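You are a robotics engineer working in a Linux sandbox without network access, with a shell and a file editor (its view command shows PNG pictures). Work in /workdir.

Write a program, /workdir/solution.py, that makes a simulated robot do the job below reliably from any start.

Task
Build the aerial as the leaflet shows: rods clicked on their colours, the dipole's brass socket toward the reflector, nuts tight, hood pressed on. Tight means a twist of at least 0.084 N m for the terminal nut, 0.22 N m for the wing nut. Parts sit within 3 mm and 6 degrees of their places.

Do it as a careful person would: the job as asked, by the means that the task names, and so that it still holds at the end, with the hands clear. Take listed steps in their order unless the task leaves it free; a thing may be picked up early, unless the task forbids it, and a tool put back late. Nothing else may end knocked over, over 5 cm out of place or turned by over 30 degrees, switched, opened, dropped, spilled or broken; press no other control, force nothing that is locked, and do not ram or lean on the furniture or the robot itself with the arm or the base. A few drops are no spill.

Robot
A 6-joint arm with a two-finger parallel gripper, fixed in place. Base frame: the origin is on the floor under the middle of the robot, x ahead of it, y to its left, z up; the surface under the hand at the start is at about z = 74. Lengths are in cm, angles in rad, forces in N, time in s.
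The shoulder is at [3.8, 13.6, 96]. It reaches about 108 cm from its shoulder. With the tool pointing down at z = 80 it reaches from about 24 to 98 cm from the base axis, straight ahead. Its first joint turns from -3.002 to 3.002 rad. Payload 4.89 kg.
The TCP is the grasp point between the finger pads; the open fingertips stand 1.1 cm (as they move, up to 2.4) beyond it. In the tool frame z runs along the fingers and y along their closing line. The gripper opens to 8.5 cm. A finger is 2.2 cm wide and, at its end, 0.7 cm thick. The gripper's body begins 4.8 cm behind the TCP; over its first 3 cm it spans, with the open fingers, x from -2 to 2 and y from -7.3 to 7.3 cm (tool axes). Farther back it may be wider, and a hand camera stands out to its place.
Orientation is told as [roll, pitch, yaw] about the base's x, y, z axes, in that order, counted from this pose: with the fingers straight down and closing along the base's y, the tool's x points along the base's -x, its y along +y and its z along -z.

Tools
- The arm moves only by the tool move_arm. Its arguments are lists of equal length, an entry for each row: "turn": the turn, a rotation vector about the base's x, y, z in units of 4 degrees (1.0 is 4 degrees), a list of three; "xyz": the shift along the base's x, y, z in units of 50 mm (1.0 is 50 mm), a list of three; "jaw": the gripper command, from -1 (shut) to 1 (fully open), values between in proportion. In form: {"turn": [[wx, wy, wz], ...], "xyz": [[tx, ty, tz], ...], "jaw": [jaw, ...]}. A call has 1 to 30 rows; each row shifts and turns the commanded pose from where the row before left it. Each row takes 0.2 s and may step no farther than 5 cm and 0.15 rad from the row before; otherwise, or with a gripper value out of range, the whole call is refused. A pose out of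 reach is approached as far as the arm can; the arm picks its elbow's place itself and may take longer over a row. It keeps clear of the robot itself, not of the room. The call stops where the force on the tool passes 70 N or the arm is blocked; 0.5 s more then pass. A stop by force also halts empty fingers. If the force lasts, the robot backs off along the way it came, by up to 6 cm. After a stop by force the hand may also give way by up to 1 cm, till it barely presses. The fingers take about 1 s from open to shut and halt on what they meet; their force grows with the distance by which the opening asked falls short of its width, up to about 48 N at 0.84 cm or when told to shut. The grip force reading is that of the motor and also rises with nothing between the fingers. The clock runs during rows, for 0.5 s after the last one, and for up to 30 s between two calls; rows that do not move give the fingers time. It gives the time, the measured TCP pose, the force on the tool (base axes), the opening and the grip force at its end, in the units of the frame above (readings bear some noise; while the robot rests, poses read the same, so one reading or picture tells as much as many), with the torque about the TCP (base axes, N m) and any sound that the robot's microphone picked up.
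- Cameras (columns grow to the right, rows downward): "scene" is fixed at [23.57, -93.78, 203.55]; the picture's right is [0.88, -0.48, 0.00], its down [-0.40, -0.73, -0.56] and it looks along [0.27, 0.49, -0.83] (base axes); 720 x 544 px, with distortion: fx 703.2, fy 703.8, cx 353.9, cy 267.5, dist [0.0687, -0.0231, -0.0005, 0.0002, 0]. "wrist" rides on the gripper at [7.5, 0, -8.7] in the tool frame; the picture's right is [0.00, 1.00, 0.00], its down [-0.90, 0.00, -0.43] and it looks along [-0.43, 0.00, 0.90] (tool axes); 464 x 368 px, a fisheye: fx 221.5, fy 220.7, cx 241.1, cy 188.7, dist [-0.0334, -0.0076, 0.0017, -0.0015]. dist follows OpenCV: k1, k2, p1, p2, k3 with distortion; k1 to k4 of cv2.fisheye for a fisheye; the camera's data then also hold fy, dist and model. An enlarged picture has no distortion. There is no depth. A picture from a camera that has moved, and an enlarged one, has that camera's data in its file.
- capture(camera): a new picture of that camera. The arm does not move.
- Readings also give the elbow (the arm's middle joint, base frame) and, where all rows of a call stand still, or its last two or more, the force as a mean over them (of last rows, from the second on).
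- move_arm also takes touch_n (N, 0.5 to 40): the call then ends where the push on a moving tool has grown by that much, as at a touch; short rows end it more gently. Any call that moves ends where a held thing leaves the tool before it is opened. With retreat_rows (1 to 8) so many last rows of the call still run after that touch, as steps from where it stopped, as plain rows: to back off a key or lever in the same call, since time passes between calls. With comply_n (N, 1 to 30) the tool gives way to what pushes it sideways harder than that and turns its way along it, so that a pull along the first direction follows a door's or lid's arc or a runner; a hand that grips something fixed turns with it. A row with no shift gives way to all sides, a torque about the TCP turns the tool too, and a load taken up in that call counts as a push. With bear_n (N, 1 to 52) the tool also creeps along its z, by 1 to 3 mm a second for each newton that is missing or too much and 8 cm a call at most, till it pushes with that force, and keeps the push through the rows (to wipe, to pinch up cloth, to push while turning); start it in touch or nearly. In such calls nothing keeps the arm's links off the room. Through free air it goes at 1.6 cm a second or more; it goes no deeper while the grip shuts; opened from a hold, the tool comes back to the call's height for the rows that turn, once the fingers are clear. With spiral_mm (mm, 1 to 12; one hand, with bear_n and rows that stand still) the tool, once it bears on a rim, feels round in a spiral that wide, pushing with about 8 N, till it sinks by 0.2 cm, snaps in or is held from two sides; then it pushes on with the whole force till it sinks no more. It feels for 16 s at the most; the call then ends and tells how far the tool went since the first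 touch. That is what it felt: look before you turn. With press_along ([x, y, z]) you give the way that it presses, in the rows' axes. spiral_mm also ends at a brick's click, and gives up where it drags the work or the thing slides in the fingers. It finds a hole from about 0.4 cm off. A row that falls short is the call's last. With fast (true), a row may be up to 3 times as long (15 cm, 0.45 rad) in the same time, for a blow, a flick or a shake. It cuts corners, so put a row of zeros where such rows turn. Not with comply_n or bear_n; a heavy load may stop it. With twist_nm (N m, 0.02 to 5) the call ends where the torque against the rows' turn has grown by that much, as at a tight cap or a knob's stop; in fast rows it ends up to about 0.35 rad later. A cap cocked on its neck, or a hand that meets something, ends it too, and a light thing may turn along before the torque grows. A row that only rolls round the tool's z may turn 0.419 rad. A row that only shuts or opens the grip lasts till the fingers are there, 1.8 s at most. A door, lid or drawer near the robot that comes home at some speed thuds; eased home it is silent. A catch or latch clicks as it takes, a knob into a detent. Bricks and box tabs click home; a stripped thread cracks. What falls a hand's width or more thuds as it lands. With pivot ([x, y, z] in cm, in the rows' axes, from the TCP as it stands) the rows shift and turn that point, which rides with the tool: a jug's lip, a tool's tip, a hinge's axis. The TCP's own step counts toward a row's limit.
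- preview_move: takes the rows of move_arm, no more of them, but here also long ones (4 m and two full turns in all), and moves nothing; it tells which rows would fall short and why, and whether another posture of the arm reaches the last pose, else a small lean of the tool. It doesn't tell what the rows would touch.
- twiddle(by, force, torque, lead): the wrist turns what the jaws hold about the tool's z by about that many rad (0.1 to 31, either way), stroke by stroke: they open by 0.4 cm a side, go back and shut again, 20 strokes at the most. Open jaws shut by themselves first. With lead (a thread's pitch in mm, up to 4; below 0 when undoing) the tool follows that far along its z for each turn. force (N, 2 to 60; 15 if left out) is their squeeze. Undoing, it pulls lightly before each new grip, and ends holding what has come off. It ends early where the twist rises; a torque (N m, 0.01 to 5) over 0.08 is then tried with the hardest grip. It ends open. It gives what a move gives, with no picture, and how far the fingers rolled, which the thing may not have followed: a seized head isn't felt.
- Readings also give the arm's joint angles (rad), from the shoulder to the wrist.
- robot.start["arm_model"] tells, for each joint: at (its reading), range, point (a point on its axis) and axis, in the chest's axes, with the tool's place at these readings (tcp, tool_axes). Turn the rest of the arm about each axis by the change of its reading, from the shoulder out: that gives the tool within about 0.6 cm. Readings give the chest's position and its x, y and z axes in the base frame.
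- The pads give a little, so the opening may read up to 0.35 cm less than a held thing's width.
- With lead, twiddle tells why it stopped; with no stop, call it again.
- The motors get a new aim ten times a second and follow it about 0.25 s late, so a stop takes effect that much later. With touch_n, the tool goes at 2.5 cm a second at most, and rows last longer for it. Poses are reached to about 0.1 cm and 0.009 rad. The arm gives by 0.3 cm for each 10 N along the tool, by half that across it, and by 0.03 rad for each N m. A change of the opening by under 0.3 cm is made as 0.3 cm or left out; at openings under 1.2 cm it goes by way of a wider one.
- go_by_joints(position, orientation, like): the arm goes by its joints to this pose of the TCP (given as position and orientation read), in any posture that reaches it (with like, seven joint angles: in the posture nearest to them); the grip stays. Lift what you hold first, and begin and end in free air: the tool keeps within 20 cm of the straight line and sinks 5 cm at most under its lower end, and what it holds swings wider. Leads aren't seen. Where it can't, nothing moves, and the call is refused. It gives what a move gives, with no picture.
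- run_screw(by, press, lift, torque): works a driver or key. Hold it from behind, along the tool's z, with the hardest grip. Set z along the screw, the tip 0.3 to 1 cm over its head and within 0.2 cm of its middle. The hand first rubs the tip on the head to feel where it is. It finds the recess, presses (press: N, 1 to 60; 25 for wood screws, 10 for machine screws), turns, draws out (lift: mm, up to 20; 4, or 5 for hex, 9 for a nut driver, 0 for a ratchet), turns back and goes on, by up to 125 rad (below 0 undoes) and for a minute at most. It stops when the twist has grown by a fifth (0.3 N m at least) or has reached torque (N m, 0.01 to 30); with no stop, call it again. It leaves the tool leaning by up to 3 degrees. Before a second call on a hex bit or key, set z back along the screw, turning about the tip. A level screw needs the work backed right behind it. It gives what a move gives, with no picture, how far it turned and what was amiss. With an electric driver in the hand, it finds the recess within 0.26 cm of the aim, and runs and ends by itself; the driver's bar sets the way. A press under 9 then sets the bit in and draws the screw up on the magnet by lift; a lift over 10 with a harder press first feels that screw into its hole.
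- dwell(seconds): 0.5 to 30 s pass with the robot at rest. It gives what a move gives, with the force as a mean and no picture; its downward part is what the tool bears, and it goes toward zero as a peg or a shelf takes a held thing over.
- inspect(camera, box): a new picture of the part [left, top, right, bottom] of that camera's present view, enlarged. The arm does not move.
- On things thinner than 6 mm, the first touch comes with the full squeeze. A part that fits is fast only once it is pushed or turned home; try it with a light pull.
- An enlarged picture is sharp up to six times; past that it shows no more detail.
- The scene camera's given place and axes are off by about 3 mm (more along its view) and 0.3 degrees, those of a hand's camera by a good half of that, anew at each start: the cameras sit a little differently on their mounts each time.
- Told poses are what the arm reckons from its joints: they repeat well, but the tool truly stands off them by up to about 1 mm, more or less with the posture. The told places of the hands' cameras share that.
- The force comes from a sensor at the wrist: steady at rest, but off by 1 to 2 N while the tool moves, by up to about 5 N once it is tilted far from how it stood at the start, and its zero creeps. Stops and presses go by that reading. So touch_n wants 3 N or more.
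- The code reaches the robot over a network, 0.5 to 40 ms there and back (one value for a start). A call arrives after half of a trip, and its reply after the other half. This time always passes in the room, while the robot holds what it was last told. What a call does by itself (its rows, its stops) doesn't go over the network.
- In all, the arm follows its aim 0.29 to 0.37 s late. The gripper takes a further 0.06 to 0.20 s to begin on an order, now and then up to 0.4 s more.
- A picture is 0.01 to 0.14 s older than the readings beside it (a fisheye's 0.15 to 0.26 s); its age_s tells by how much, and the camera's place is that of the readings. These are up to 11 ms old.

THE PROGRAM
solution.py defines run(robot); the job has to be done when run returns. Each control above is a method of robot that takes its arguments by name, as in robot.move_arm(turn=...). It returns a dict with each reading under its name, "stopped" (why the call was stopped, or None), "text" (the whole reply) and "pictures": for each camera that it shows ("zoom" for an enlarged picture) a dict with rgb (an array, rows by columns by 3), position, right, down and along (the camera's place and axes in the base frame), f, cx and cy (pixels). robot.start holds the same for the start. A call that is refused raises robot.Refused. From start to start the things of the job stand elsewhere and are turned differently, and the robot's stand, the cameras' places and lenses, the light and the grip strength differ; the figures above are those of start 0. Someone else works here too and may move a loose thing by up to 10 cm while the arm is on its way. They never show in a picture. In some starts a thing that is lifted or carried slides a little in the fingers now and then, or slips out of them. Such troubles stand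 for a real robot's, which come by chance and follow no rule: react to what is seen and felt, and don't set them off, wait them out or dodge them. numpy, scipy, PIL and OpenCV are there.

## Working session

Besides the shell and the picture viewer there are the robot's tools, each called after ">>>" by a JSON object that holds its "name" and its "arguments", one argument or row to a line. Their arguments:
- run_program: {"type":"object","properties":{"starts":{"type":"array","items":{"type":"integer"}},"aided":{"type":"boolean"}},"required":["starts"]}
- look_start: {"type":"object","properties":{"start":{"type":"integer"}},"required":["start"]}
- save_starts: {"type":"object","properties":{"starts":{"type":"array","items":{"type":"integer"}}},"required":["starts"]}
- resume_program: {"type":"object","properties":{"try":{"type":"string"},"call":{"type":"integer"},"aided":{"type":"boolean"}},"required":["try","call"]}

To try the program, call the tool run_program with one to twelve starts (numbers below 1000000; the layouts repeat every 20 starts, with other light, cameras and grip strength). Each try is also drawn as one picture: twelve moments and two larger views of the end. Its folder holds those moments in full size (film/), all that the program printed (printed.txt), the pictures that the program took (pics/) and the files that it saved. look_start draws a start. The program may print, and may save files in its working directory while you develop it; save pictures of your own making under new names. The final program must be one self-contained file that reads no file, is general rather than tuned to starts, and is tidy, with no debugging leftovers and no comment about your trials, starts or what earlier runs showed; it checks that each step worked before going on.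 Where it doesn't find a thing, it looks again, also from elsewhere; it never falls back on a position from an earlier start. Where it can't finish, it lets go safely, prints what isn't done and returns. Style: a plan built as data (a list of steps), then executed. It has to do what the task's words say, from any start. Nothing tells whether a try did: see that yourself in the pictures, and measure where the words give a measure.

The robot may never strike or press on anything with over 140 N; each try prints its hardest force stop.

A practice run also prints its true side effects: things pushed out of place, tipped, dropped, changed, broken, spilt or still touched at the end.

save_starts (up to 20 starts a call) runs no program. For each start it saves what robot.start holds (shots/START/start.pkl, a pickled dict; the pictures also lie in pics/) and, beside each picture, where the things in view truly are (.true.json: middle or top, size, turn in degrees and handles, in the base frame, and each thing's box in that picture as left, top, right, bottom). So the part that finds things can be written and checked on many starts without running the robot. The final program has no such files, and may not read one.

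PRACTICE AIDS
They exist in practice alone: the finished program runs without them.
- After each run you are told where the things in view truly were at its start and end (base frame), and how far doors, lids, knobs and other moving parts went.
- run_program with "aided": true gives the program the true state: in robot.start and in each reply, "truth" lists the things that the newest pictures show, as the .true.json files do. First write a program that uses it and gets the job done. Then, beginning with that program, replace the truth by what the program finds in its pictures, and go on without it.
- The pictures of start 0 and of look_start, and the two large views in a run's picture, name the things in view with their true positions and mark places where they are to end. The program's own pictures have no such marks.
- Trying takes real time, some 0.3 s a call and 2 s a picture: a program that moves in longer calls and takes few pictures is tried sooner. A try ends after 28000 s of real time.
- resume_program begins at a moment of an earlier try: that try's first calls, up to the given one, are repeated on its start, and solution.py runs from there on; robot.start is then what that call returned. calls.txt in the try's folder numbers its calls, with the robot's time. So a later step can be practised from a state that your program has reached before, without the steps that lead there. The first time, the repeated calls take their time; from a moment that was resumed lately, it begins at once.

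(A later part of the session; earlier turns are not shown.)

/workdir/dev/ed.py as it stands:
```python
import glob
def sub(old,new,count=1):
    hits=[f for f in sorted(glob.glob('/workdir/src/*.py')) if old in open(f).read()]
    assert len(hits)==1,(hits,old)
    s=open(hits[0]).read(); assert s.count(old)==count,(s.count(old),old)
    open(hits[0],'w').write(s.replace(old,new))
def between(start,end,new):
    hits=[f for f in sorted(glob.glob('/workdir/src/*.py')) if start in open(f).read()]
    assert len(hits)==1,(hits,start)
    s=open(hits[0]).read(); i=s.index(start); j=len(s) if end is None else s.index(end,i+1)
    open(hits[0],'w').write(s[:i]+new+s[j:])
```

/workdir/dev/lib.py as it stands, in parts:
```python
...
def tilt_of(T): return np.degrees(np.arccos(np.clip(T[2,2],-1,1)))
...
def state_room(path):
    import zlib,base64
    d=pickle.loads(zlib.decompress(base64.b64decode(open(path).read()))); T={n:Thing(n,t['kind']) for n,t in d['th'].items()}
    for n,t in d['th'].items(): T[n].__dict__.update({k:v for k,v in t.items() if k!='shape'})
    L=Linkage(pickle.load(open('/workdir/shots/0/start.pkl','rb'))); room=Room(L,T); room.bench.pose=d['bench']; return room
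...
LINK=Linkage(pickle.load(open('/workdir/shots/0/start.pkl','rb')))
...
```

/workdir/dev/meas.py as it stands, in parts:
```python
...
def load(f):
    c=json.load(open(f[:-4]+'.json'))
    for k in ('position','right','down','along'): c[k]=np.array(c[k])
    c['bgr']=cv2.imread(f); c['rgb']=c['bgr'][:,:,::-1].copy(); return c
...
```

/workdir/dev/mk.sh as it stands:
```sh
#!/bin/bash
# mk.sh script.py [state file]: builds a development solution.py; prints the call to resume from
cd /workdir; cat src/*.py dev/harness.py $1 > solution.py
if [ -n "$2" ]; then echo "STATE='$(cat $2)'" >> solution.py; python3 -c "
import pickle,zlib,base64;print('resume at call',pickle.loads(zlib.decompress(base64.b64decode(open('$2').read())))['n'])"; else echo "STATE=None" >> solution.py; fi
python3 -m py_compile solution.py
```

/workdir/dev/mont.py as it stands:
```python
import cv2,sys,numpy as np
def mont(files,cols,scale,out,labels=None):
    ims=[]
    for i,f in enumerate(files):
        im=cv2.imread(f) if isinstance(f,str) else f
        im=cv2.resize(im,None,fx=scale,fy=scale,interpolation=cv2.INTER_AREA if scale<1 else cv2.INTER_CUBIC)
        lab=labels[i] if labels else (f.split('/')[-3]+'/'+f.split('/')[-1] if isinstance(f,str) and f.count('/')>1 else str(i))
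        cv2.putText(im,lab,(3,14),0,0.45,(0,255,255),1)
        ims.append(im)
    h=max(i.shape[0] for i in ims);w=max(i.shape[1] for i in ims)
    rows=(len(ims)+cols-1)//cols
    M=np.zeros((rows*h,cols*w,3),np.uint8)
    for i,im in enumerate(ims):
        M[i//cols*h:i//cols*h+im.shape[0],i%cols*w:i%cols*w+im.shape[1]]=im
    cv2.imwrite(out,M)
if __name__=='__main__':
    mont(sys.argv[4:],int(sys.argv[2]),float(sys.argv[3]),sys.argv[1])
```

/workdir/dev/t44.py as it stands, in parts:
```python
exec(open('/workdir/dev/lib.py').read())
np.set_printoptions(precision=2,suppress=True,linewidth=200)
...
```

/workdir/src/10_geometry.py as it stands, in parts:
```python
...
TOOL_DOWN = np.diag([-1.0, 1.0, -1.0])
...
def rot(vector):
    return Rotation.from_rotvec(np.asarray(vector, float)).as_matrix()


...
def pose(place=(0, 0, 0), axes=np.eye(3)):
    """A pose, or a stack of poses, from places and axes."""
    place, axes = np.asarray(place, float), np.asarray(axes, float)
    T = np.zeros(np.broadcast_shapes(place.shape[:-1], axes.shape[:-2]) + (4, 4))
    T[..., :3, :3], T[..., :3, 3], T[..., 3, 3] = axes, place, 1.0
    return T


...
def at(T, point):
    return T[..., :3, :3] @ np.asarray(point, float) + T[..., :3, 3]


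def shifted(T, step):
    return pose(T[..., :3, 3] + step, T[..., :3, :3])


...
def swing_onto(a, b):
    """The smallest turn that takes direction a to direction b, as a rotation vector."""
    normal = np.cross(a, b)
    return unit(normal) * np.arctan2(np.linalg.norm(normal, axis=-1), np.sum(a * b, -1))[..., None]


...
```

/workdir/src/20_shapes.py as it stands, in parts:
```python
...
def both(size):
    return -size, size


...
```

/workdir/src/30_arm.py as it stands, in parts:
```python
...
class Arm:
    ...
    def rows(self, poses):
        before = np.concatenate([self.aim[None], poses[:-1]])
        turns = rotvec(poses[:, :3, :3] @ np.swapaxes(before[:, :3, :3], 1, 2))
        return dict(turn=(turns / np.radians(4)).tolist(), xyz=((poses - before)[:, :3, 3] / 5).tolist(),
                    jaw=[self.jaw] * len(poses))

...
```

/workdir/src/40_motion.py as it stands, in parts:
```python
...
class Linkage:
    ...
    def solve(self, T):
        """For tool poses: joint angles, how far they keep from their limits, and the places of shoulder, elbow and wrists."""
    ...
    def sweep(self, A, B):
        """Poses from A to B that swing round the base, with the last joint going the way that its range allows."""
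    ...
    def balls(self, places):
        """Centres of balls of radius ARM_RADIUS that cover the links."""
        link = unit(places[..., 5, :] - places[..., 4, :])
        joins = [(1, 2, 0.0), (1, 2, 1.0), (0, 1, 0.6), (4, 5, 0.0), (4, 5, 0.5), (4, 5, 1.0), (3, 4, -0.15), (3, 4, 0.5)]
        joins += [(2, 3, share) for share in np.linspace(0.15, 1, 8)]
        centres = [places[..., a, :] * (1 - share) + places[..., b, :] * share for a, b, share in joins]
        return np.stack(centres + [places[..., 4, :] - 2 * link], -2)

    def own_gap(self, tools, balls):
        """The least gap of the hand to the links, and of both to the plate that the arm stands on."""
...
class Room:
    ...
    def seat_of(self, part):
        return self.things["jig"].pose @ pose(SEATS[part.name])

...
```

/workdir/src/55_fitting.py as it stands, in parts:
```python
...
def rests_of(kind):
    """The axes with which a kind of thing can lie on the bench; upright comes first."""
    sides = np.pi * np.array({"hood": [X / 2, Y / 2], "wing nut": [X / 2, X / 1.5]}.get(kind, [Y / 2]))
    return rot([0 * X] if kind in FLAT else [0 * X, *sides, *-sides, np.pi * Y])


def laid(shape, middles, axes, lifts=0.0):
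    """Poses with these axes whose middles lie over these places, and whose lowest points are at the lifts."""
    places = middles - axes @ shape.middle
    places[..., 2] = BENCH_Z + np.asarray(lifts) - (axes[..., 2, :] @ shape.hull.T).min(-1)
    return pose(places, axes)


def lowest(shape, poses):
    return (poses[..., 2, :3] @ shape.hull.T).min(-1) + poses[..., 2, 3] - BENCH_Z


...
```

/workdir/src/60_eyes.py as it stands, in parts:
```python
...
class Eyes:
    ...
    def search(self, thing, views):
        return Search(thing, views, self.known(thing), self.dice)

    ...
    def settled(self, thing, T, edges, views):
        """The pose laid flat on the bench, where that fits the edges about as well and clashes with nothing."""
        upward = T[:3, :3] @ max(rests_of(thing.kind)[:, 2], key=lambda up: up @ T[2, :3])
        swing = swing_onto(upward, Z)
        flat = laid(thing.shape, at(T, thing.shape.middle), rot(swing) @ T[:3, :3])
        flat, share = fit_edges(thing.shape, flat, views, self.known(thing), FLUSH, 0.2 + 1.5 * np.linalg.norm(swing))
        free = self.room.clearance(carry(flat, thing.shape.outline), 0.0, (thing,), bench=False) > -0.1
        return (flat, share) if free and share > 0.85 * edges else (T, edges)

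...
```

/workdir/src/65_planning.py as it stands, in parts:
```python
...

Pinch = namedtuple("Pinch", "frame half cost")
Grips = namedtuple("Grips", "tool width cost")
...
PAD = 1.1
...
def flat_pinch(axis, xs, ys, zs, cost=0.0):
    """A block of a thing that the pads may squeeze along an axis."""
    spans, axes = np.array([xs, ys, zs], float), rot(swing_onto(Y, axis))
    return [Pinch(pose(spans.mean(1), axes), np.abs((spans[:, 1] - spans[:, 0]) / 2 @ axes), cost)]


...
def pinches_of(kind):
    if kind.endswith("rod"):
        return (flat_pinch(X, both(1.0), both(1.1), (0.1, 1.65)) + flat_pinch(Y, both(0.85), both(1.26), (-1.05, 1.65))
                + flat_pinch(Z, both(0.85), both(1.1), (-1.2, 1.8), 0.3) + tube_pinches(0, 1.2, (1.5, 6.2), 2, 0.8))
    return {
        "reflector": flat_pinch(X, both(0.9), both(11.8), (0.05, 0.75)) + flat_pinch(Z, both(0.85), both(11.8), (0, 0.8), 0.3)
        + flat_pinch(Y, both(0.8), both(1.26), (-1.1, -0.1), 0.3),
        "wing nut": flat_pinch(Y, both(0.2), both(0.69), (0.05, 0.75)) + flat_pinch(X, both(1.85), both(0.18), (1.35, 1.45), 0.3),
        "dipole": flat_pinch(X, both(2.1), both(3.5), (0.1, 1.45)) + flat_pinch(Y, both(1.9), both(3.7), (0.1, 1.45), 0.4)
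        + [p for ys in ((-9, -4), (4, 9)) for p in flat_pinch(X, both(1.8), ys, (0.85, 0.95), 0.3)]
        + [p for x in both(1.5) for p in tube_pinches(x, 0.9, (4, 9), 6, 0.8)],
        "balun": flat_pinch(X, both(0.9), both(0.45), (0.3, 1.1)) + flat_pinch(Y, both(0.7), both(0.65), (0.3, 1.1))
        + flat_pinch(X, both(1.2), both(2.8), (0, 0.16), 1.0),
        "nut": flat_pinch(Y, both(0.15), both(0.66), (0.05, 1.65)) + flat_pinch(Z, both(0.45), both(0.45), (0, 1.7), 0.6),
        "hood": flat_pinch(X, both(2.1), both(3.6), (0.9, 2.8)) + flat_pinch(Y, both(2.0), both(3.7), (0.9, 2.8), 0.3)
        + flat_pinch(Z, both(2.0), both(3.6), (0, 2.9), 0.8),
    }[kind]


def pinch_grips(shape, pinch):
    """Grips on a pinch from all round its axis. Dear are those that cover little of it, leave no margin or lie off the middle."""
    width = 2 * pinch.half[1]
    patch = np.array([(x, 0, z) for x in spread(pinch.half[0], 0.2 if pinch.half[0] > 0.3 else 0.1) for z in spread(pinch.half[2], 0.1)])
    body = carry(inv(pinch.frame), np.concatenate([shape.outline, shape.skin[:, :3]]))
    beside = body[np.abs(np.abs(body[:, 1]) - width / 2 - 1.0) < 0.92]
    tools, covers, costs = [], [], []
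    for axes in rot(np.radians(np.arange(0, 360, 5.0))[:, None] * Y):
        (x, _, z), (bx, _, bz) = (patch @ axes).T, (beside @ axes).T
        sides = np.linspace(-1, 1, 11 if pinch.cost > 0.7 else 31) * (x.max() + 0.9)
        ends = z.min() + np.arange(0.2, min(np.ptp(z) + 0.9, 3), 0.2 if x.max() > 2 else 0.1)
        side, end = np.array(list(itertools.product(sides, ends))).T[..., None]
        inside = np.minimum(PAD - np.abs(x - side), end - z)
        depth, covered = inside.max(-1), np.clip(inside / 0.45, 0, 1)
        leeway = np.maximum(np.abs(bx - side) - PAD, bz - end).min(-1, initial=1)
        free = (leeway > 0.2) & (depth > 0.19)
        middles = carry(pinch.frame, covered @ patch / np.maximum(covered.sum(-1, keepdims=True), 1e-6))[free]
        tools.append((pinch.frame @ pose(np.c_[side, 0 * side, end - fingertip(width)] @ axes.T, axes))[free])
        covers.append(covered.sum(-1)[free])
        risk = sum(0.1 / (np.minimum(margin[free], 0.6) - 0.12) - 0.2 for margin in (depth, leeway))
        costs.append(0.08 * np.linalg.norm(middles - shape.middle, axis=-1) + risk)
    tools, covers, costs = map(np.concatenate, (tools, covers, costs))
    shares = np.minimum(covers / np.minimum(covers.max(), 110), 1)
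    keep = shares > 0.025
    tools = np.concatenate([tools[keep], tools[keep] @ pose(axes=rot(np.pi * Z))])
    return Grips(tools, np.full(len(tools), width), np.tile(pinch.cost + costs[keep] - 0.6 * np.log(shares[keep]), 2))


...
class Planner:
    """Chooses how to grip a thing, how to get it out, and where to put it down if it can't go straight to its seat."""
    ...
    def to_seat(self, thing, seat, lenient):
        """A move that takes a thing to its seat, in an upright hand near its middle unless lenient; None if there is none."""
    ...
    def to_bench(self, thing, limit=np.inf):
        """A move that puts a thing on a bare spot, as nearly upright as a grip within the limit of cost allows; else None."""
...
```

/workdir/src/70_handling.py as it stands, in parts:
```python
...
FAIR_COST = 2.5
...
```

```bash
cd /workdir; cat > tmp/e.py <<'E'
import sys; sys.path.insert(0,'/workdir/dev')
from ed import *
sub('Pinch = namedtuple("Pinch", "frame half cost")','Pinch = namedtuple("Pinch", "frame half cost skew", defaults=[0.0])')
sub('''flat_pinch(X, both(1.85), both(0.18), (1.35, 1.45), 0.3),
''','''flat_pinch(X, both(1.85), both(0.18), (1.35, 1.45), 0.3)
        + [Pinch(pose(1.4 * Z, rot((np.pi / 2 + roll) * Z)), np.array([0.05, 1.82, 0.05]), 0.7, 0.36) for roll in both(WING_ROLL)],
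''')
sub('''        sides = np.linspace(-1, 1, 11 if pinch.cost > 0.7 else 31) * (x.max() + 0.9)
        ends = z.min() + np.arange(''','''        skew_x, _, skew_z = np.abs(pinch.skew * axes[0])
        sides = np.linspace(-1, 1, 11 if pinch.cost > 0.7 else 31) * (x.max() + 0.9)
        ends = z.min() + skew_z + np.arange(''')
sub('''np.minimum(PAD - np.abs(x - side), end - z)''','''np.minimum(PAD - skew_x - np.abs(x - side), end - skew_z - z)''')
sub('''    sides = np.pi * np.array({"hood": [X / 2, Y / 2], "wing nut": [X / 2, X / 1.5]}.get(kind, [Y / 2]))
''','''    rolled = rot(np.array(both(WING_ROLL))[:, None] * Z) @ X
    sides = np.pi * np.array({"hood": [X / 2, Y / 2], "wing nut": [X / 2, X / 1.5, *rolled / 2]}.get(kind, [Y / 2]))
''')
sub('''        return (flat, share) if free and share > 0.85 * edges else (T, edges)''','''        return (flat, share) if free and share > 0.85 * edges else (shifted(T, max(-lowest(thing.shape, T), 0) * Z), edges)''')
E
python3 tmp/e.py; sed -n 1,8p src/55_fitting.py; grep -n "^[A-Z_, ]* = " src/20_shapes.py | cut -c1-150; grep -n "def spread" -A4 src/*.py; grep -n "rests_of" src/*.py | cut -c1-170
```

```text
# ---------------------------------------------------------------- finding a thing's pose

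FLAT = ("jig", "leaflet", "board", "long batten", "short batten")
STEADY = ("dipole", "hood", "balun", "reflector")


def rests_of(kind):
    """The axes with which a kind of thing can lie on the bench; upright comes first."""
50:DIRECTIONS = globe(300)
197:STUD_X, BOOM_TOP = -7.8, 6.0
198:STATIONS = {"black": 0.0, "red": 6.5, "orange": 12.0, "yellow": 17.5, "green": 23.0, "blue": 28.5}
199:ROD_LENGTHS = {"red": 17.6, "orange": 16.6, "yellow": 15.6, "green": 14.6, "blue": 13.6}
200:BENCH_HALF = np.array([67.5, 35.5])
201:SHAPES = {
223:SEATS = {"reflector": (STUD_X, 0, BOOM_TOP), "wing nut": (STUD_X, 0, 6.8), "dipole": (0, 0, BOOM_TOP), "balun": (0, 0, 8.0),
src/20_shapes.py:22:def spread(half, spacing, ends=False):
src/20_shapes.py-23-    """Evenly spread places between -half and half."""
src/20_shapes.py-24-    n = int(np.ceil(2 * half / spacing - 1e-6))
src/20_shapes.py-25-    return np.linspace(-half, half, n + 1) if ends else (np.arange(n) + 0.5) * 2 * half / n - half
src/20_shapes.py-26-
--
src/30_arm.py:105:    def spread(self):
src/30_arm.py-106-        """Has the fingers open wide during the next move, after rising to where there is room for that."""
src/30_arm.py-107-        lifts = shifted(self.aim, np.array([0, 2, 4, 7, 11])[:, None] * Z)
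src/30_arm.py-108-        roomy = np.argmax(self.room.hand_gap(lifts, FULL_OPENING) > 1.0) if self.jaw < 1 else 0
src/30_arm.py-109-        if roomy:
src/55_fitting.py:7:def rests_of(kind):
src/55_fitting.py:66:        axes = rot(dice.uniform(-np.pi, np.pi, (count, 1)) * Z) @ rot(pitches * X) @ dice.choice(rests_of(self.kind), count)
src/60_eyes.py:230:        upward = T[:3, :3] @ max(rests_of(thing.kind)[:, 2], key=lambda up: up @ T[2, :3])
src/65_planning.py:129:    return rot(np.array([0, 0.5, -0.5, 1.9, -1.9, 2.09, -2.09, np.pi])[:, None] * X) if kind == "wing nut" else rests_of(kind)
src/65_planning.py:139:    grips, rest = grips_of(kind), max(rests_of(kind), key=lambda axes: axes[2] @ landings_of(kind)[landing][2])
```

```bash
cd /workdir; cat > tmp/e.py <<'E'
import sys; sys.path.insert(0,'/workdir/dev')
from ed import *
sub('''STEADY = ("dipole", "hood", "balun", "reflector")
''','''STEADY = ("dipole", "hood", "balun", "reflector")

# A wing nut on its side may roll on its hub by this much, till a wing meets the bench.
WING_ROLL = 0.29
''')
E
python3 tmp/e.py
cat > dev/t45.py <<'E'
# every stable rest of every kind, alone in the open: how many moves till it can go to its seat
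exec(open('/workdir/dev/lib.py').read())
np.set_printoptions(precision=2,suppress=True,linewidth=200)
room=state_room('runs/042_start74/state_03.txt')
for n,t in room.things.items():
    if n not in('jig','leaflet'): t.pose=None
dice=np.random.default_rng(0)
for name in sys.argv[1:]:
    t=room.things[name]; sh=t.shape; pts=np.concatenate([sh.hull,sh.skin[:,:3]]); H=ConvexHull(pts); com=sh.skin[:,:3].mean(0)
    ups=[]
    for s,eq in zip(H.simplices,H.equations):
        n=eq[:3]; foot=com-n*(n@com+eq[3]); A=pts[s]; w=np.linalg.lstsq(np.r_[A.T,np.ones((1,3))],np.r_[foot,1],rcond=None)[0]
        u=-n; key=np.array([abs(u[0]),abs(u[1]),u[2]])
        if (w>-.05).all() and not any(np.linalg.norm(key-k)<.06 for k in ups): ups.append(key)
    if name=='wing nut': ups+=[np.array([np.sin(a),np.cos(a),0]) for a in (0,.08,.15,.22,.29)]
    for u in ups:
        res=[]
        for place in ([80,5,0],[45,5,0],[95,20,0]):
            t.pose=laid(sh,np.array(place,float),rot(dice.uniform(-3,3)*Z)@rot(swing_onto(u,Z) if u[2]>-.9999 else np.pi*X)); P=Planner(room); s=''
            for k in range(5):
                if P.to_seat(t,room.seat_of(t),k>1) is not None: s+='S'; break
                m=P.to_bench(t,FAIR_COST+.5*k)
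                if m is None: s+='X'; break
                s+='%d(%.1f)>'%(tilt_of(m.target),P.cost); rest=max(rests_of(t.kind),key=lambda a:a[2]@m.target[2,:3]); t.pose=laid(sh,at(m.target,sh.middle),rot(swing_onto(m.target[:3,:3]@rest[2],Z))@m.target[:3,:3])
            res.append(s)
        print(name,'up',u,'tilt %d'%np.degrees(np.arccos(u[2])),res,flush=True)
    t.pose=None
E
(timeout 500 python3 dev/t45.py "wing nut" balun hood "first nut" > tmp/a.txt 2>&1 &) ; timeout 500 python3 dev/t45.py "red rod" reflector dipole > tmp/b.txt 2>&1; sleep 20; cat tmp/a.txt tmp/b.txt
```

```text
wing nut up [0.34 0.59 0.73] tilt 43 ['S', '0(0.9)>S', 'X']
wing nut up [ 0.28  0.96 -0.  ] tilt 90 ['28(2.5)>S', '0(3.1)>S', '28(2.9)>S']
wing nut up [0.98 0.   0.22] tilt 77 ['0(1.0)>S', '0(1.0)>S', '0(1.0)>S']
wing nut up [ 0.    0.87 -0.49] tilt 119 ['28(2.4)>S', '28(2.2)>S', '108(1.6)>28(2.2)>S']
wing nut up [ 0.  0. -1.] tilt 180 ['180(0.3)>119(3.0)>28(2.2)>S', '180(0.3)>119(3.0)>28(2.2)>S', '180(0.3)>119(3.0)>28(2.2)>S']
wing nut up [ 0.13  0.99 -0.  ] tilt 90 ['28(1.5)>S', '28(1.5)>S', '28(1.6)>S']
wing nut up [0. 0. 1.] tilt 0 ['S', 'S', 'S']
wing nut up [0. 1. 0.] tilt 90 ['28(1.0)>S', '28(1.0)>S', '28(1.6)>S']
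wing nut up [0.08 1.   0.  ] tilt 90 ['28(1.3)>S', '28(1.3)>S', '108(1.3)>28(2.2)>S']
wing nut up [0.15 0.99 0.  ] tilt 90 ['28(1.8)>S', '28(1.7)>S', '28(1.8)>S']
wing nut up [0.22 0.98 0.  ] tilt 90 ['28(3.0)>S', '28(3.4)>S', '28(3.1)>S']
wing nut up [0.29 0.96 0.  ] tilt 90 ['28(2.6)>S', '28(2.5)>S', '28(2.4)>S']
balun up [0. 0. 1.] tilt 0 ['S', 'S', 'S']
balun up [ 0.    0.45 -0.89] tilt 153 ['180(1.6)>180(1.6)>180(1.6)>180(1.6)>180(1.6)>', '180(1.6)>180(1.6)>180(1.6)>180(1.6)>180(1.6)>', '180(1.7)>180(1.6)>180(1.6)>180(1.6)>180(1.6)>']
balun up [ 0.97  0.   -0.25] tilt 104 ['89(1.0)>0(1.9)>S', '89(1.0)>0(2.0)>S', '89(1.0)>0(1.9)>S']
balun up [ 0.  0. -1.] tilt 180 ['180(1.6)>180(1.6)>180(1.6)>180(1.6)>180(1.6)>', '180(1.6)>180(1.6)>180(1.6)>180(1.6)>180(1.6)>', '180(1.6)>180(1.6)>180(1.6)>180(1.6)>180(1.6)>']
hood up [0. 0. 1.] tilt 0 ['S', 'S', 'S']
hood up [ 0.  1. -0.] tilt 90 ['0(0.5)>S', '0(0.5)>S', '0(0.6)>S']
hood up [1. 0. 0.] tilt 90 ['0(0.9)>S', '0(0.9)>S', '0(0.8)>S']
hood up [ 0.  0. -1.] tilt 180 ['89(0.6)>0(0.5)>S', '89(0.6)>0(0.5)>S', '89(0.7)>0(0.5)>S']
first nut up [0.98 0.22 0.  ] tilt 90 ['89(1.2)>0(1.7)>S', '89(1.2)>0(1.7)>S', '89(1.2)>0(1.7)>S']
first nut up [0.72 0.69 0.  ] tilt 90 ['89(1.2)>0(1.7)>S', '89(1.2)>0(1.7)>S', '89(1.2)>0(1.7)>S']
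first nut up [0.99 0.13 0.  ] tilt 90 ['0(2.5)>S', '0(2.3)>S', '0(2.5)>S']
first nut up [0.58 0.81 0.  ] tilt 90 ['0(2.3)>S', '0(2.2)>S', '89(0.7)>0(1.7)>S']
first nut up [0.35 0.94 0.  ] tilt 90 ['89(0.8)>0(1.7)>S', '0(2.5)>S', '89(1.2)>0(1.7)>S']
first nut up [0.08 1.   0.  ] tilt 90 ['0(2.2)>S', '0(2.0)>S', '89(1.0)>0(1.7)>S']
first nut up [ 0.18  0.98 -0.  ] tilt 90 ['89(0.8)>0(1.7)>S', '89(0.9)>0(1.7)>S', '89(0.8)>0(1.7)>S']
red rod up [1. 0. 0.] tilt 90 ['0(2.0)>S', '0(2.1)>S', '89(0.5)>0(2.0)>S']
red rod up [ 0.  0. -1.] tilt 180 ['89(0.9)>0(2.0)>S', '89(0.9)>0(2.0)>S', '89(0.9)>0(2.0)>S']
red rod up [0. 0. 1.] tilt 0 ['S', 'S', 'S']
reflector up [0. 0. 1.] tilt 0 ['S', 'S', 'S']
reflector up [ 1.  0. -0.] tilt 90 ['89(0.9)>89(0.9)>S', '89(0.9)>89(0.9)>S', '89(0.9)>89(0.9)>S']
reflector up [ 0.  1. -0.] tilt 90 ['0(1.4)>S', '0(1.4)>S', '89(1.6)>89(0.9)>S']
reflector up [ 0.  0. -1.] tilt 180 ['89(2.3)>89(0.9)>S', '89(2.2)>89(0.9)>S', '89(2.3)>89(0.9)>89(0.9)>89(0.9)>S']
dipole up [ 0.99  0.15 -0.  ] tilt 90 ['0(1.8)>S', '0(1.7)>S', '0(1.7)>S']
dipole up [ 0.98  0.15 -0.09] tilt 94 ['0(1.8)>S', '0(2.5)>S', '89(1.3)>0(1.6)>S']
dipole up [0.89 0.   0.45] tilt 63 ['0(1.5)>S', 'S', '0(1.5)>S']
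dipole up [0. 0. 1.] tilt 0 ['S', 'S', 'S']
dipole up [0.74 0.   0.67] tilt 47 ['0(1.3)>S', '0(1.5)>S', '0(1.5)>S']
dipole up [ 0.49  0.   -0.87] tilt 150 ['89(1.2)>0(1.7)>S', '89(1.2)>0(1.6)>S', '89(2.0)>0(1.6)>S']
dipole up [1. 0. 0.] tilt 90 ['0(1.7)>S', '89(1.3)>0(1.7)>S', '0(1.7)>S']
dipole up [ 0.  0. -1.] tilt 180 ['89(1.3)>0(1.6)>S', '89(1.3)>0(1.6)>S', '89(1.4)>0(1.7)>S']
```

```bash
cd /workdir; cat > tmp/e.py <<'E'
import sys; sys.path.insert(0,'/workdir/dev')
from ed import *
sub('''        + flat_pinch(X, both(1.2), both(2.8), (0, 0.16), 1.0),''','''        + flat_pinch(X, both(1.2), both(2.8), (0, 0.16), 1.0) + flat_pinch(Y, both(1.1), both(2.9), (0, 0.16), 1.0),''')
E
python3 tmp/e.py; timeout 300 python3 dev/t45.py balun; grep -n "reach" runs/042_start76/log.txt | cut -c1-700 | head -8; grep -h "out of reach" runs/*/log.txt | grep -o "out of reach.*" | cut -c1-200 | sort | uniq -c | sort -rn | head
```

```text
balun up [0. 0. 1.] tilt 0 ['S', 'S', 'S']
balun up [ 0.    0.45 -0.89] tilt 153 ['180(1.6)>89(2.1)>S', '180(1.6)>89(2.0)>S', '180(1.6)>89(2.0)>S']
balun up [ 0.97  0.   -0.25] tilt 104 ['89(1.0)>0(1.9)>S', '89(1.0)>0(1.9)>S', '89(1.0)>0(1.9)>S']
balun up [ 0.  0. -1.] tilt 180 ['89(1.9)>0(1.9)>S', '89(2.0)>0(1.9)>S', '89(1.9)>0(1.9)>S']
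143: 632     move_arm {} 19 p [21.87 -42.15 92.56] F [0.1 -0.1 0.9] M [0.06 0.09 0.02] op 2.57  out of reach, approached as far as the arm can: row 8 (row 8: the arm would meet the robot's body; short by 1.4 cm and 0.087 rad)
144: 632 SETBACK the arm does not reach there op [2.57, 2.57, 2.57, 2.57]
164: 708     move_arm {} 27 p [17.15 -55.31 92.33] F [-0.2 0.1 1.4] M [0.10 0.11 0.04] op 2.57  out of reach, approached as far as the arm can: row 22 (row 22: the arm would meet the robot's body; short by 3.6 cm and 0.0 rad)
165: 708 SETBACK the arm does not reach there op [2.57, 2.57, 2.57, 2.57]
166: 709     move_arm {} 4 p [17.15 -55.32 92.44] F [-0.2 -0.1 1.4] M [0.12 0.09 0.05] op 2.57  out of reach, approached as far as the arm can: row 1 (row 1: the arm would meet the robot's body; short by 0.8 cm and 0.0 rad)
167: 709 SETBACK the arm does not reach there op [2.57, 2.57, 2.57, 2.57]
168: 710     move_arm {} 4 p [17.16 -55.31 92.43] F [-0.4 -0.1 1.5] M [0.13 0.08 0.08] op 2.57  out of reach, approached as far as the arm can: row 1 (row 1: the arm would meet the robot's body; short by 0.9 cm and 0.0 rad)
169: 710 SETBACK the arm does not reach there op [2.57, 2.57, 2.57, 2.57]
      7 out of reach, approached as far as the arm can: row 1 (row 1: the arm would meet the robot's body; short by 0.9 cm and 0.0 rad)
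      4 out of reach, approached as far as the arm can: row 4 (row 4: the arm would meet the robot's body; short by 0.4 cm and 0.0 rad)
      1 out of reach, approached as far as the arm can: row 8 (row 8: the arm would meet the robot's body; short by 1.4 cm and 0.087 rad)
      1 out of reach, approached as far as the arm can: row 7 (row 7: the arm would meet the robot's body; short by 0.5 cm and 0.0 rad)
      1 out of reach, approached as far as the arm can: row 6 (row 6: the arm would meet the robot's body; short by 0.4 cm and 0.0 rad)
      1 out of reach, approached as far as the arm can: row 4 (row 4: the arm would meet the robot's body; short by 0.5 cm and 0.0 rad)
      1 out of reach, approached as far as the arm can: row 4 (row 4: the arm would meet the robot's body; short by 0.3 cm and 0.0 rad)
      1 out of reach, approached as far as the arm can: row 22 (row 22: the arm would meet the robot's body; short by 3.6 cm and 0.0 rad)
      1 out of reach, approached as far as the arm can: row 1 (row 1: the arm would meet the robot's body; short by 0.8 cm and 0.0 rad)
```

```bash
cd /workdir; sed -n '136,150p;158,166p' runs/042_start76/log.txt | cut -c1-260; sed -n '700,710p' runs/042_start76/calls.txt | cut -c1-200; ls dev; grep -l "out of reach" runs/*/log.txt
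```

```text
 607     move_arm {'touch_n': 3} 13 p [57.44 -43.34 87.01] F [0.0 0.4 0.7] M [-0.07 0.00 0.00] op 0.0 stopped in row 7: touch 
 614     move_arm {} 2 p [57.45 -43.35 86.84] F [-4.6 6.2 26.0] M [0.12 0.09 -0.02] op 0.0  heard: snap
 615 === done True click_on hood t 936.2 cpu 71
 615 === done True make_room red rod t 936.2 cpu 71
 624 study red rod True [83.5 -21.9 75.5] tilt 179 lift 0.00 
 624 pick red rod w2.52 lean 40/50 hold [0.15 0.00 2.47] out [0.0 0.0 3.0] to [20.9 -54.9 75.0] tilt 89
 630   gripped 2.57
 632     move_arm {} 19 p [21.87 -42.15 92.56] F [0.1 -0.1 0.9] M [0.06 0.09 0.02] op 2.57  out of reach, approached as far as the arm can: row 8 (row 8: the arm would meet the robot's body; short by 1.4 cm and 0.087 rad)
 632 SETBACK the arm does not reach there op [2.57, 2.57, 2.57, 2.57]
 635     move_arm {'touch_n': 3} 20 p [19.69 -53.63 76.38] F [-0.8 0.1 2.4] M [0.15 0.09 0.11] op 2.57 stopped in row 16: touch 
 646 study red rod True [21.1 -55.2 75.0] tilt 89 lift 0.00 ERR [0.03 -0.08 0.00] tilt 90/90
 646 pick red rod w2.52 lean 49/39 hold [-1.08 -0.00 2.17] out [-0.0 0.0 3.0] to [21.1 -55.1 75.2] tilt 0
 652   gripped 2.57
 654   in_hand red rod near [0.10 -0.06 0.00][-0.0 0.0 -0.0] 0.72 far [0.04 -0.05 0.10][-0.0 -0.3 0.0] 0.85 ERR [-0.12 0.10 0.04] tilt 0/0
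 656     move_arm {'touch_n': 3} 8 p [19.64 -53.47 76.57] F [-0.4 0.1 1.4] M [0.05 0.04 0.07] op 2.57 stopped in row 8: touch 
 690     move_arm {} 2 p [52.84 -48.02 84.18] F [-3.7 2.6 19.7] M [-0.03 0.08 0.01] op 0.0  heard: snap
 691 === done True click_on red rod t 1047.5 cpu 81
 691 === done True make_room orange rod t 1047.5 cpu 81
 700 study orange rod True [93.8 -13.6 75.0] tilt 89 lift 0.00 ERR [-0.06 0.01 0.00] tilt 90/90
 700 pick orange rod w2.52 lean 34/54 hold [0.96 0.00 2.46] out [0.0 0.0 3.0] to [19.0 -57.2 75.2] tilt 0
 706   gripped 2.57
 708     move_arm {} 27 p [17.15 -55.31 92.33] F [-0.2 0.1 1.4] M [0.10 0.11 0.04] op 2.57  out of reach, approached as far as the arm can: row 22 (row 22: the arm would meet the robot's body; short by 3.6 cm and 0.0 rad)
 708 SETBACK the arm does not reach there op [2.57, 2.57, 2.57, 2.57]
 709     move_arm {} 4 p [17.15 -55.32 92.44] F [-0.2 -0.1 1.4] M [0.12 0.09 0.05] op 2.57  out of reach, approached as far as the arm can: row 1 (row 1: the arm would meet the robot's body; short by 0.8 cm and 0.0 rad)
700 1056.0 s inspect
701 1060.2 s move_arm
702 1063.2 s move_arm
703 1063.2 s inspect
704 1065.6 s move_arm
705 1067.4 s move_arm
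706 1068.4 s move_arm
707 1075.3 s move_arm
708 1080.3 s move_arm
709 1081.1 s move_arm
710 1081.9 s move_arm
base0.py
collect.py
e1.py
ed.py
exp0.py
full.py
harness.py
l.sh
last.sh
lib.py
meas.py
mk.sh
mont.py
r1.py
s1.py
s2.py
s3.py
s4.py
s5.py
s6.py
s_drag.py
t1.py
t10.py
t11.py
t12.py
t13.py
t14.py
t15.py
t16.py
t17.py
t18.py
t19.py
t2.py
t20.py
t21.py
t22.py
t23.py
t24.py
t25.py
t26.py
t27.py
t28.py
t29.py
t3.py
t30.py
t31.py
t32.py
t33.py
t34.py
t35.py
t36.py
t37.py
t38.py
t39.py
t4.py
t40.py
t41.py
t42.py
t43.py
t44.py
t45.py
t5.py
t6.py
t7.py
t8.py
t9.py
top.py
two.sh
z.py
runs/035_start44/log.txt
runs/042_start76/log.txt
```

```bash
cd /workdir; cat > dev/s_prev.py <<'E'
def script(B):
    dice=np.random.default_rng(int(abs(B.arm.aim[0,3])*100)); L=B.room.linkage; out=[]; A=B.arm.aim; az0=np.arctan2(A[1,3],A[0,3]-6)
    while len(out)<700:
        az=az0+dice.uniform(-1,1); r=dice.uniform(30,75); d=dice.uniform(-np.pi,np.pi)
        T=pose(L.base*[1,1,0]+[r*np.cos(az),r*np.sin(az),dice.uniform(76,108)],rot(dice.uniform(.3,1.22)*np.array([np.cos(d),np.sin(d),0]))@rot(dice.uniform(-np.pi,np.pi)*Z)@TOOL_DOWN)
        q,slack,pl=L.solve(T)
        if slack<.08 or L.own_gap(T,L.balls(pl))<-2: continue
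        P=L.sweep(A,T); P=P[np.unique(np.linspace(0,len(P)-1,20).round().astype(int))]
        try: t=ROBOT.preview_move(**B.arm.rows(P))['text']
        except ROBOT.Refused as e: t='REFUSED '+str(e)
        out.append((P,t))
    pickle.dump((ROBOT.start['arm_model'],ROBOT.start['chest position'],L.__dict__,out),open('prev.pkl','wb'))
E
dev/mk.sh dev/s_prev.py
```

```text
(no output)
```

>>> {"name": "run_program", "arguments": {
  "starts": [76,0]
}}

```text
start 76: the program ran to its end; ended at 10 s after 700 calls; force stops 0; side effects: none; picture: runs/043_start76/film.png
truly, at the start (base frame, cm): 
truly, at the end (base frame, cm):

start 0: the program ran to its end; ended at 5 s after 700 calls; force stops 0; side effects: none; picture: runs/043_start0/film.png
truly, at the start (base frame, cm): reflector bar middle [51.2, -50.9, 75.0], turned -173.0 degrees; balun board middle [73.3, -10.9, 74.6], turned -63.0 degrees; wing nut middle [55.7, -36.3, 74.7], turned 161.0 degrees; folded dipole middle [53.4, -20.0, 76.1], turned -129.0 degrees; terminal nut middle [80.7, -59.1, 74.6], turned -151.0 degrees; terminal nut middle [70.7, -29.0, 74.6], turned -158.0 degrees; weather hood middle [66.8, -51.0, 76.1], turned 162.0 degrees; director rod middle [73.0, 49.0, 75.0], turned 93.0 degrees; director rod middle [77.2, 43.6, 75.0], turned 49.0 degrees; director rod middle [73.6, 6.1, 75.0], turned 92.0 degrees; director rod middle [62.3, 30.6, 75.0], turned 163.0 degrees; director rod middle [53.7, 5.4, 75.0], turned 56.0 degrees; long batten middle [71.2, 31.7, 75.2], turned -82.0 degrees
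truly, at the end (base frame, cm): reflector bar middle [51.2, -50.9, 75.0], turned -173.0 degrees; balun board middle [73.3, -10.9, 74.6], turned -63.0 degrees; wing nut middle [55.7, -36.3, 74.7], turned 161.0 degrees; folded dipole middle [53.4, -20.0, 76.1], turned -129.0 degrees; terminal nut middle [80.7, -59.1, 74.6], turned -151.0 degrees; terminal nut middle [70.7, -29.0, 74.6], turned -158.0 degrees; weather hood middle [66.8, -51.0, 76.1], turned 162.0 degrees; director rod middle [73.0, 49.0, 75.0], turned 93.0 degrees; director rod middle [77.2, 43.6, 75.0], turned 49.0 degrees; director rod middle [73.6, 6.1, 75.0], turned 92.0 degrees; director rod middle [62.3, 30.6, 75.0], turned 163.0 degrees; director rod middle [53.7, 5.4, 75.0], turned 56.0 degrees; long batten middle [71.2, 31.7, 75.2], turned -82.0 degrees
```

```bash
cd /workdir; cat > dev/t46.py <<'E'
exec(open('/workdir/dev/lib.py').read())
import re,collections
np.set_printoptions(precision=2,suppress=True,linewidth=200)
for run in ('043_start76','043_start0'):
    m,ch,Ld,out=pickle.load(open('runs/%s/prev.pkl'%run,'rb')); print(ch,Ld['base'])
    c=collections.Counter(re.sub(r'[\d.]+','#',t)[:150] for P,t in out)
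    for k,v in c.most_common(8): print(v,k)
    for P,t in [o for o in out if 'body' in o[1]][:3]: print(t)
E
timeout 100 python3 dev/t46.py
```

```text
[0.0, -0.01, 96.0] [ 6.   -0.01 96.  ]
510 every row is in reach
19 would fall short: row #, #, #, # (row #: the arm would meet the robot's body; short by # cm and # rad; no clear posture reaches the last pose from her
18 would fall short: row #, #, #, #, #, # (row #: the arm would meet the robot's body; short by # cm and # rad; no clear posture reaches the last pose fr
17 would fall short: row #, # (row #: the arm would meet the robot's body; short by # cm and # rad; no clear posture reaches the last pose from here; it 
17 would fall short: row #, #, #, #, #, #, #, #, #, #, # (row #: the arm would meet the robot's body; short by # cm and # rad; no clear posture reaches t
14 would fall short: row #, #, #, #, # (row #: the arm would meet the robot's body; short by # cm and # rad; no clear posture reaches the last pose from 
14 would fall short: row #, #, #, #, #, #, #, #, #, # (row #: the arm would meet the robot's body; short by # cm and # rad; no clear posture reaches the 
13 would fall short: row #, #, #, #, #, #, #, #, # (row #: the arm would meet the robot's body; short by # cm and # rad; no clear posture reaches the las
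would fall short: row 7, 8 (row 7: the arm would meet the robot's body; short by 0.4 cm and 0.017 rad; no clear posture reaches the last pose from here; it does with the tool turned by [-0.052, 0.244, -0.087] rad about the base axes)
would fall short: row 14, 15, 16, 17 (row 14: the arm would meet the robot's body; short by 0.3 cm and 0.035 rad; no clear posture reaches the last pose from here; it does with the tool turned by [0.14, 0.122, 0.175] rad about the base axes)
would fall short: row 9, 10, 11, 12, 13, 14, 15, 16, 17, 18, 19 (row 9: the arm would meet the robot's body; short by 1.8 cm and 0.035 rad; no clear posture reaches the last pose from here)
[-0.01, 0.0, 96.0] [ 5.99  0.   96.  ]
691 every row is in reach
5 would fall short: row # (row #: the arm would meet the robot's body; short by # cm and # rad; no clear posture reaches the last pose from here; it doe
2 would fall short: row #, #, #, # (row #: the arm would meet the robot's body; short by # cm and # rad; no clear posture reaches the last pose from her
1 would fall short: row #, #, #, #, #, # (row #: the arm would meet the robot's body; short by # cm and # rad; no clear posture reaches the last pose fr
1 would fall short: row #, #, #, # (row #: the arm would meet the robot's body; short by # cm and # rad; another posture of the arm reaches the last pos
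would fall short: row 17, 18, 19, 20 (row 17: the arm would meet the robot's body; short by 1.5 cm and 0.209 rad; no clear posture reaches the last pose from here; it does with the tool turned by [0.175, 0.157, 0.105] rad about the base axes)
would fall short: row 9, 10, 11, 12 (row 9: the arm would meet the robot's body; short by 0.8 cm and 0.035 rad; no clear posture reaches the last pose from here; it does with the tool turned by [-0.052, -0.209, -0.157] rad about the base axes)
would fall short: row 19 (row 19: the arm would meet the robot's body; short by 0.3 cm and 0.017 rad; no clear posture reaches the last pose from here; it does with the tool turned by [0.175, -0.105, 0.175] rad about the base axes)
```

```bash
cd /workdir; cat > dev/t46.py <<'E'
exec(open('/workdir/dev/lib.py').read())
import re,collections
np.set_printoptions(precision=2,suppress=True,linewidth=200)
def data(runs):
    G,Bd=[],[]
    for run in runs:
        m,ch,Ld,out=pickle.load(open('runs/%s/prev.pkl'%run,'rb'))
        for P,t in out:
            if t.startswith('every'): G.append(P); continue
            if 'REFUSED' in t: continue
            k=int(re.search(r'row (\d+)',t).group(1)); G.append(P[:k-1])
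            if 'body' in t.split(';')[0]: Bd.append((P[k-1],float(re.search(r'short by ([\d.]+)',t).group(1))))
            else: print(t[:150])
    return np.concatenate(G),np.array([b[0] for b in Bd]),np.array([b[1] for b in Bd])
if __name__=='__main__':
    G,Bd,S=data(sys.argv[1:]); print(len(G),len(Bd))
    q,sl,pl=LINK.solve(Bd); og=LINK.own_gap(Bd,LINK.balls(pl))
    for i in np.argsort(q[:,0])[::4]: print(q[i],Bd[i,:3,3].round(0),'centre',pl[i,5].round(0),'own %.1f short %.1f'%(og[i],S[i]))
    q,sl,pl=LINK.solve(G); print(np.percentile(q[:,0],[0,1,5,25,50]))
E
timeout 100 python3 dev/t46.py 043_start76 043_start0
```

```text
19643 199
[-2.09  0.09  2.15  2.45  1.2  -1.72] [  1. -54.  94.] centre [ -4. -45. 116.] own 8.5 short 3.7
[-2.08  0.23  1.92  2.06  1.3  -0.77] [ -1. -53.  92.] centre [ -8. -52. 115.] own 7.4 short 4.2
[-2.07  0.09  2.    1.86  1.15 -1.7 ] [  6. -49.  95.] centre [ -5. -48. 117.] own 8.5 short 2.3
[-2.06  0.06  1.85  1.93  1.25 -1.83] [  1. -54. 103.] centre [ -6. -50. 126.] own 8.5 short 2.6
[-2.06  0.2   1.92  1.87  1.93 -1.5 ] [-11. -43.  93.] centre [ -6. -52. 115.] own 6.2 short 3.5
[-2.05  0.02  1.85  1.98  1.35 -1.11] [ -1. -54. 105.] centre [ -4. -49. 128.] own 8.1 short 2.3
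[-2.05  0.24  1.73  1.48  1.27 -1.15] [  4. -49.  97.] centre [ -7. -55. 117.] own 8.2 short 1.9
[-2.04  0.03  2.11  1.9   1.15 -0.77] [  9. -45.  93.] centre [ -2. -45. 115.] own 7.4 short 1.2
[-2.04  0.13  1.81  1.64  1.04  0.75] [  8. -52. 101.] centre [ -5. -52. 121.] own 7.4 short 1.1
[-2.03  0.05  1.84  1.68  1.4   0.29] [  2. -47. 101.] centre [ -4. -50. 124.] own 6.6 short 1.2
[-2.03  0.05  1.83  1.63  1.37 -1.32] [  3. -47. 101.] centre [ -4. -50. 124.] own 8.5 short 1.0
[-2.02  0.15  2.15  2.13  1.39  0.46] [  4. -45.  86.] centre [ -2. -47. 110.] own 6.9 short 1.1
[-2.02  0.68  1.64  1.74  2.15 -1.95] [-17. -48.  80.] centre [-10. -63.  97.] own 5.6 short 2.6
[-2.02  0.23  1.68  1.42  1.51 -1.19] [  0. -46.  98.] centre [ -6. -56. 120.] own 8.3 short 1.2
[-2.02  0.29  2.    2.38  1.25 -1.28] [  2. -57.  89.] centre [ -4. -52. 112.] own 8.5 short 2.5
[-2.01  0.3   2.19  3.05  1.84 -1.92] [-12. -55.  91.] centre [ -1. -46. 111.] own 8.1 short 2.3
[-2.01  0.05  1.98  2.36  1.47 -1.55] [ -3. -56. 101.] centre [ -2. -48. 124.] own 8.5 short 0.5
[-2.01  0.16  2.    2.03  1.01  1.14] [ 10. -53.  95.] centre [ -3. -50. 115.] own 8.2 short 0.3
[-2.01  0.27  2.26  3.06  1.66 -0.24] [ -7. -54.  89.] centre [  0. -44. 110.] own 6.5 short 0.6
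[-2.    0.29  2.12  3.    1.09  0.47] [  4. -64.  95.] centre [ -1. -48. 113.] own 6.9 short 1.3
[-1.99  0.05  2.22  2.01  1.    0.42] [ 15. -44.  91.] centre [  1. -44. 111.] own 6.9 short 0.6
[-1.99  0.27  2.03  3.24  1.63 -1.88] [-10. -65. 104.] centre [ -1. -48. 119.] own 8.5 short 1.0
[-1.98  0.35  2.25  3.27  1.64  0.21] [ -6. -58.  90.] centre [  1. -44. 109.] own 6.5 short 2.4
[-1.98  0.27  1.81  2.68  1.98 -0.03] [-17. -62. 105.] centre [ -3. -55. 123.] own 5.1 short 2.3
[-1.97  0.29  1.67  1.67  1.13 -0.35] [  8. -57.  98.] centre [ -4. -59. 119.] own 6.7 short 1.8
[-1.97  0.27  1.65  2.03  1.38  0.49] [ -1. -63. 101.] centre [ -4. -59. 124.] own 6.9 short 2.2
[-1.96 -0.14  2.02  1.87  1.34  0.87] [  8. -45. 103.] centre [  3. -43. 126.] own 7.6 short 1.1
[-1.96 -0.18  2.04  1.87  1.28 -0.68] [ 10. -45. 104.] centre [  3. -42. 127.] own 7.2 short 1.5
[-1.95  0.29  1.73  1.39  1.57 -1.66] [  3. -43.  94.] centre [ -2. -56. 114.] own 8.5 short 1.4
[-1.95  0.28  1.49  1.43  1.31 -1.23] [  5. -55. 104.] centre [ -4. -60. 126.] own 8.4 short 1.3
[-1.95  0.3   1.9   1.54  1.31  2.16] [ 10. -42.  89.] centre [ -1. -53. 108.] own 8.5 short 0.9
[-1.94  0.32  1.78  2.26  0.61 -2.83] [ 15. -67. 105.] centre [ -2. -58. 119.] own 8.5 short 1.6
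[-1.94  0.29  1.95  1.16  1.12  0.45] [ 18. -35.  93.] centre [  1. -49. 103.] own 6.9 short 0.5
[-1.94  0.38  1.6   1.98  1.95 -1.73] [-12. -59.  97.] centre [ -4. -63. 120.] own 7.2 short 3.8
[-1.93  0.31  1.67  1.77  1.5   0.4 ] [  1. -55.  95.] centre [ -2. -60. 119.] own 6.8 short 1.5
[-1.93  0.4   1.63  1.8   1.32 -0.74] [  4. -59.  92.] centre [ -3. -62. 115.] own 7.3 short 2.0
[-1.93  0.09  2.34  2.02  1.14 -1.21] [ 18. -36.  85.] centre [  5. -41. 105.] own 8.3 short 0.5
[-1.92  0.4   1.58  1.64  1.62 -1.64] [ -1. -55.  94.] centre [ -3. -63. 116.] own 8.5 short 1.9
[-1.92  0.37  1.94  1.84  1.99  1.89] [ -6. -42.  85.] centre [  0. -55. 105.] own 6.8 short 1.7
[-1.91  0.53  2.3   3.41  0.67  0.91] [ 20. -58.  88.] centre [  5. -44. 101.] own 7.7 short 1.3
[-1.91 -0.04  2.38  2.52  1.08  1.02] [ 16. -46.  92.] centre [  6. -39. 113.] own 7.9 short 1.4
[-1.91 -0.    2.28  2.3   1.84 -1.59] [ -1. -40.  90.] centre [  5. -42. 113.] own 7.4 short 0.7
[-1.9   0.33  1.66  2.05  1.05  0.79] [ 10. -66. 100.] centre [ -1. -61. 121.] own 7.4 short 0.6
[-1.9   0.41  2.23  2.77  2.22  0.17] [-11. -45.  83.] centre [  4. -48. 102.] own 4.4 short 0.4
[-1.89 -0.13  2.24  2.19  1.17  0.41] [ 15. -45.  96.] centre [  7. -40. 119.] own 6.8 short 0.6
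[-1.88 -0.17  2.4   2.44  1.35  1.1 ] [ 12. -42.  93.] centre [  9. -36. 116.] own 8.1 short 1.2
[-1.86 -0.07  2.4   2.88  1.64 -0.08] [  4. -48.  96.] centre [  9. -36. 116.] own 6.4 short 0.3
[-0.97  0.59  1.63  2.16  2.63  0.59] [ 36. -57.  95.] centre [ 54. -46. 107.] own 0.8 short 0.5
[ 0.09  0.6   1.87  2.12  2.57 -2.46] [60. -2. 85.] centre [62. 18. 97.] own 1.0 short 0.9
[ 0.86 -0.3   2.38  2.34  1.66 -1.8 ] [22. 36. 97.] centre [ 16.  32. 120.] own 8.5 short 0.7
[-2.22 -1.92 -1.78 -1.46 -0.51]
```

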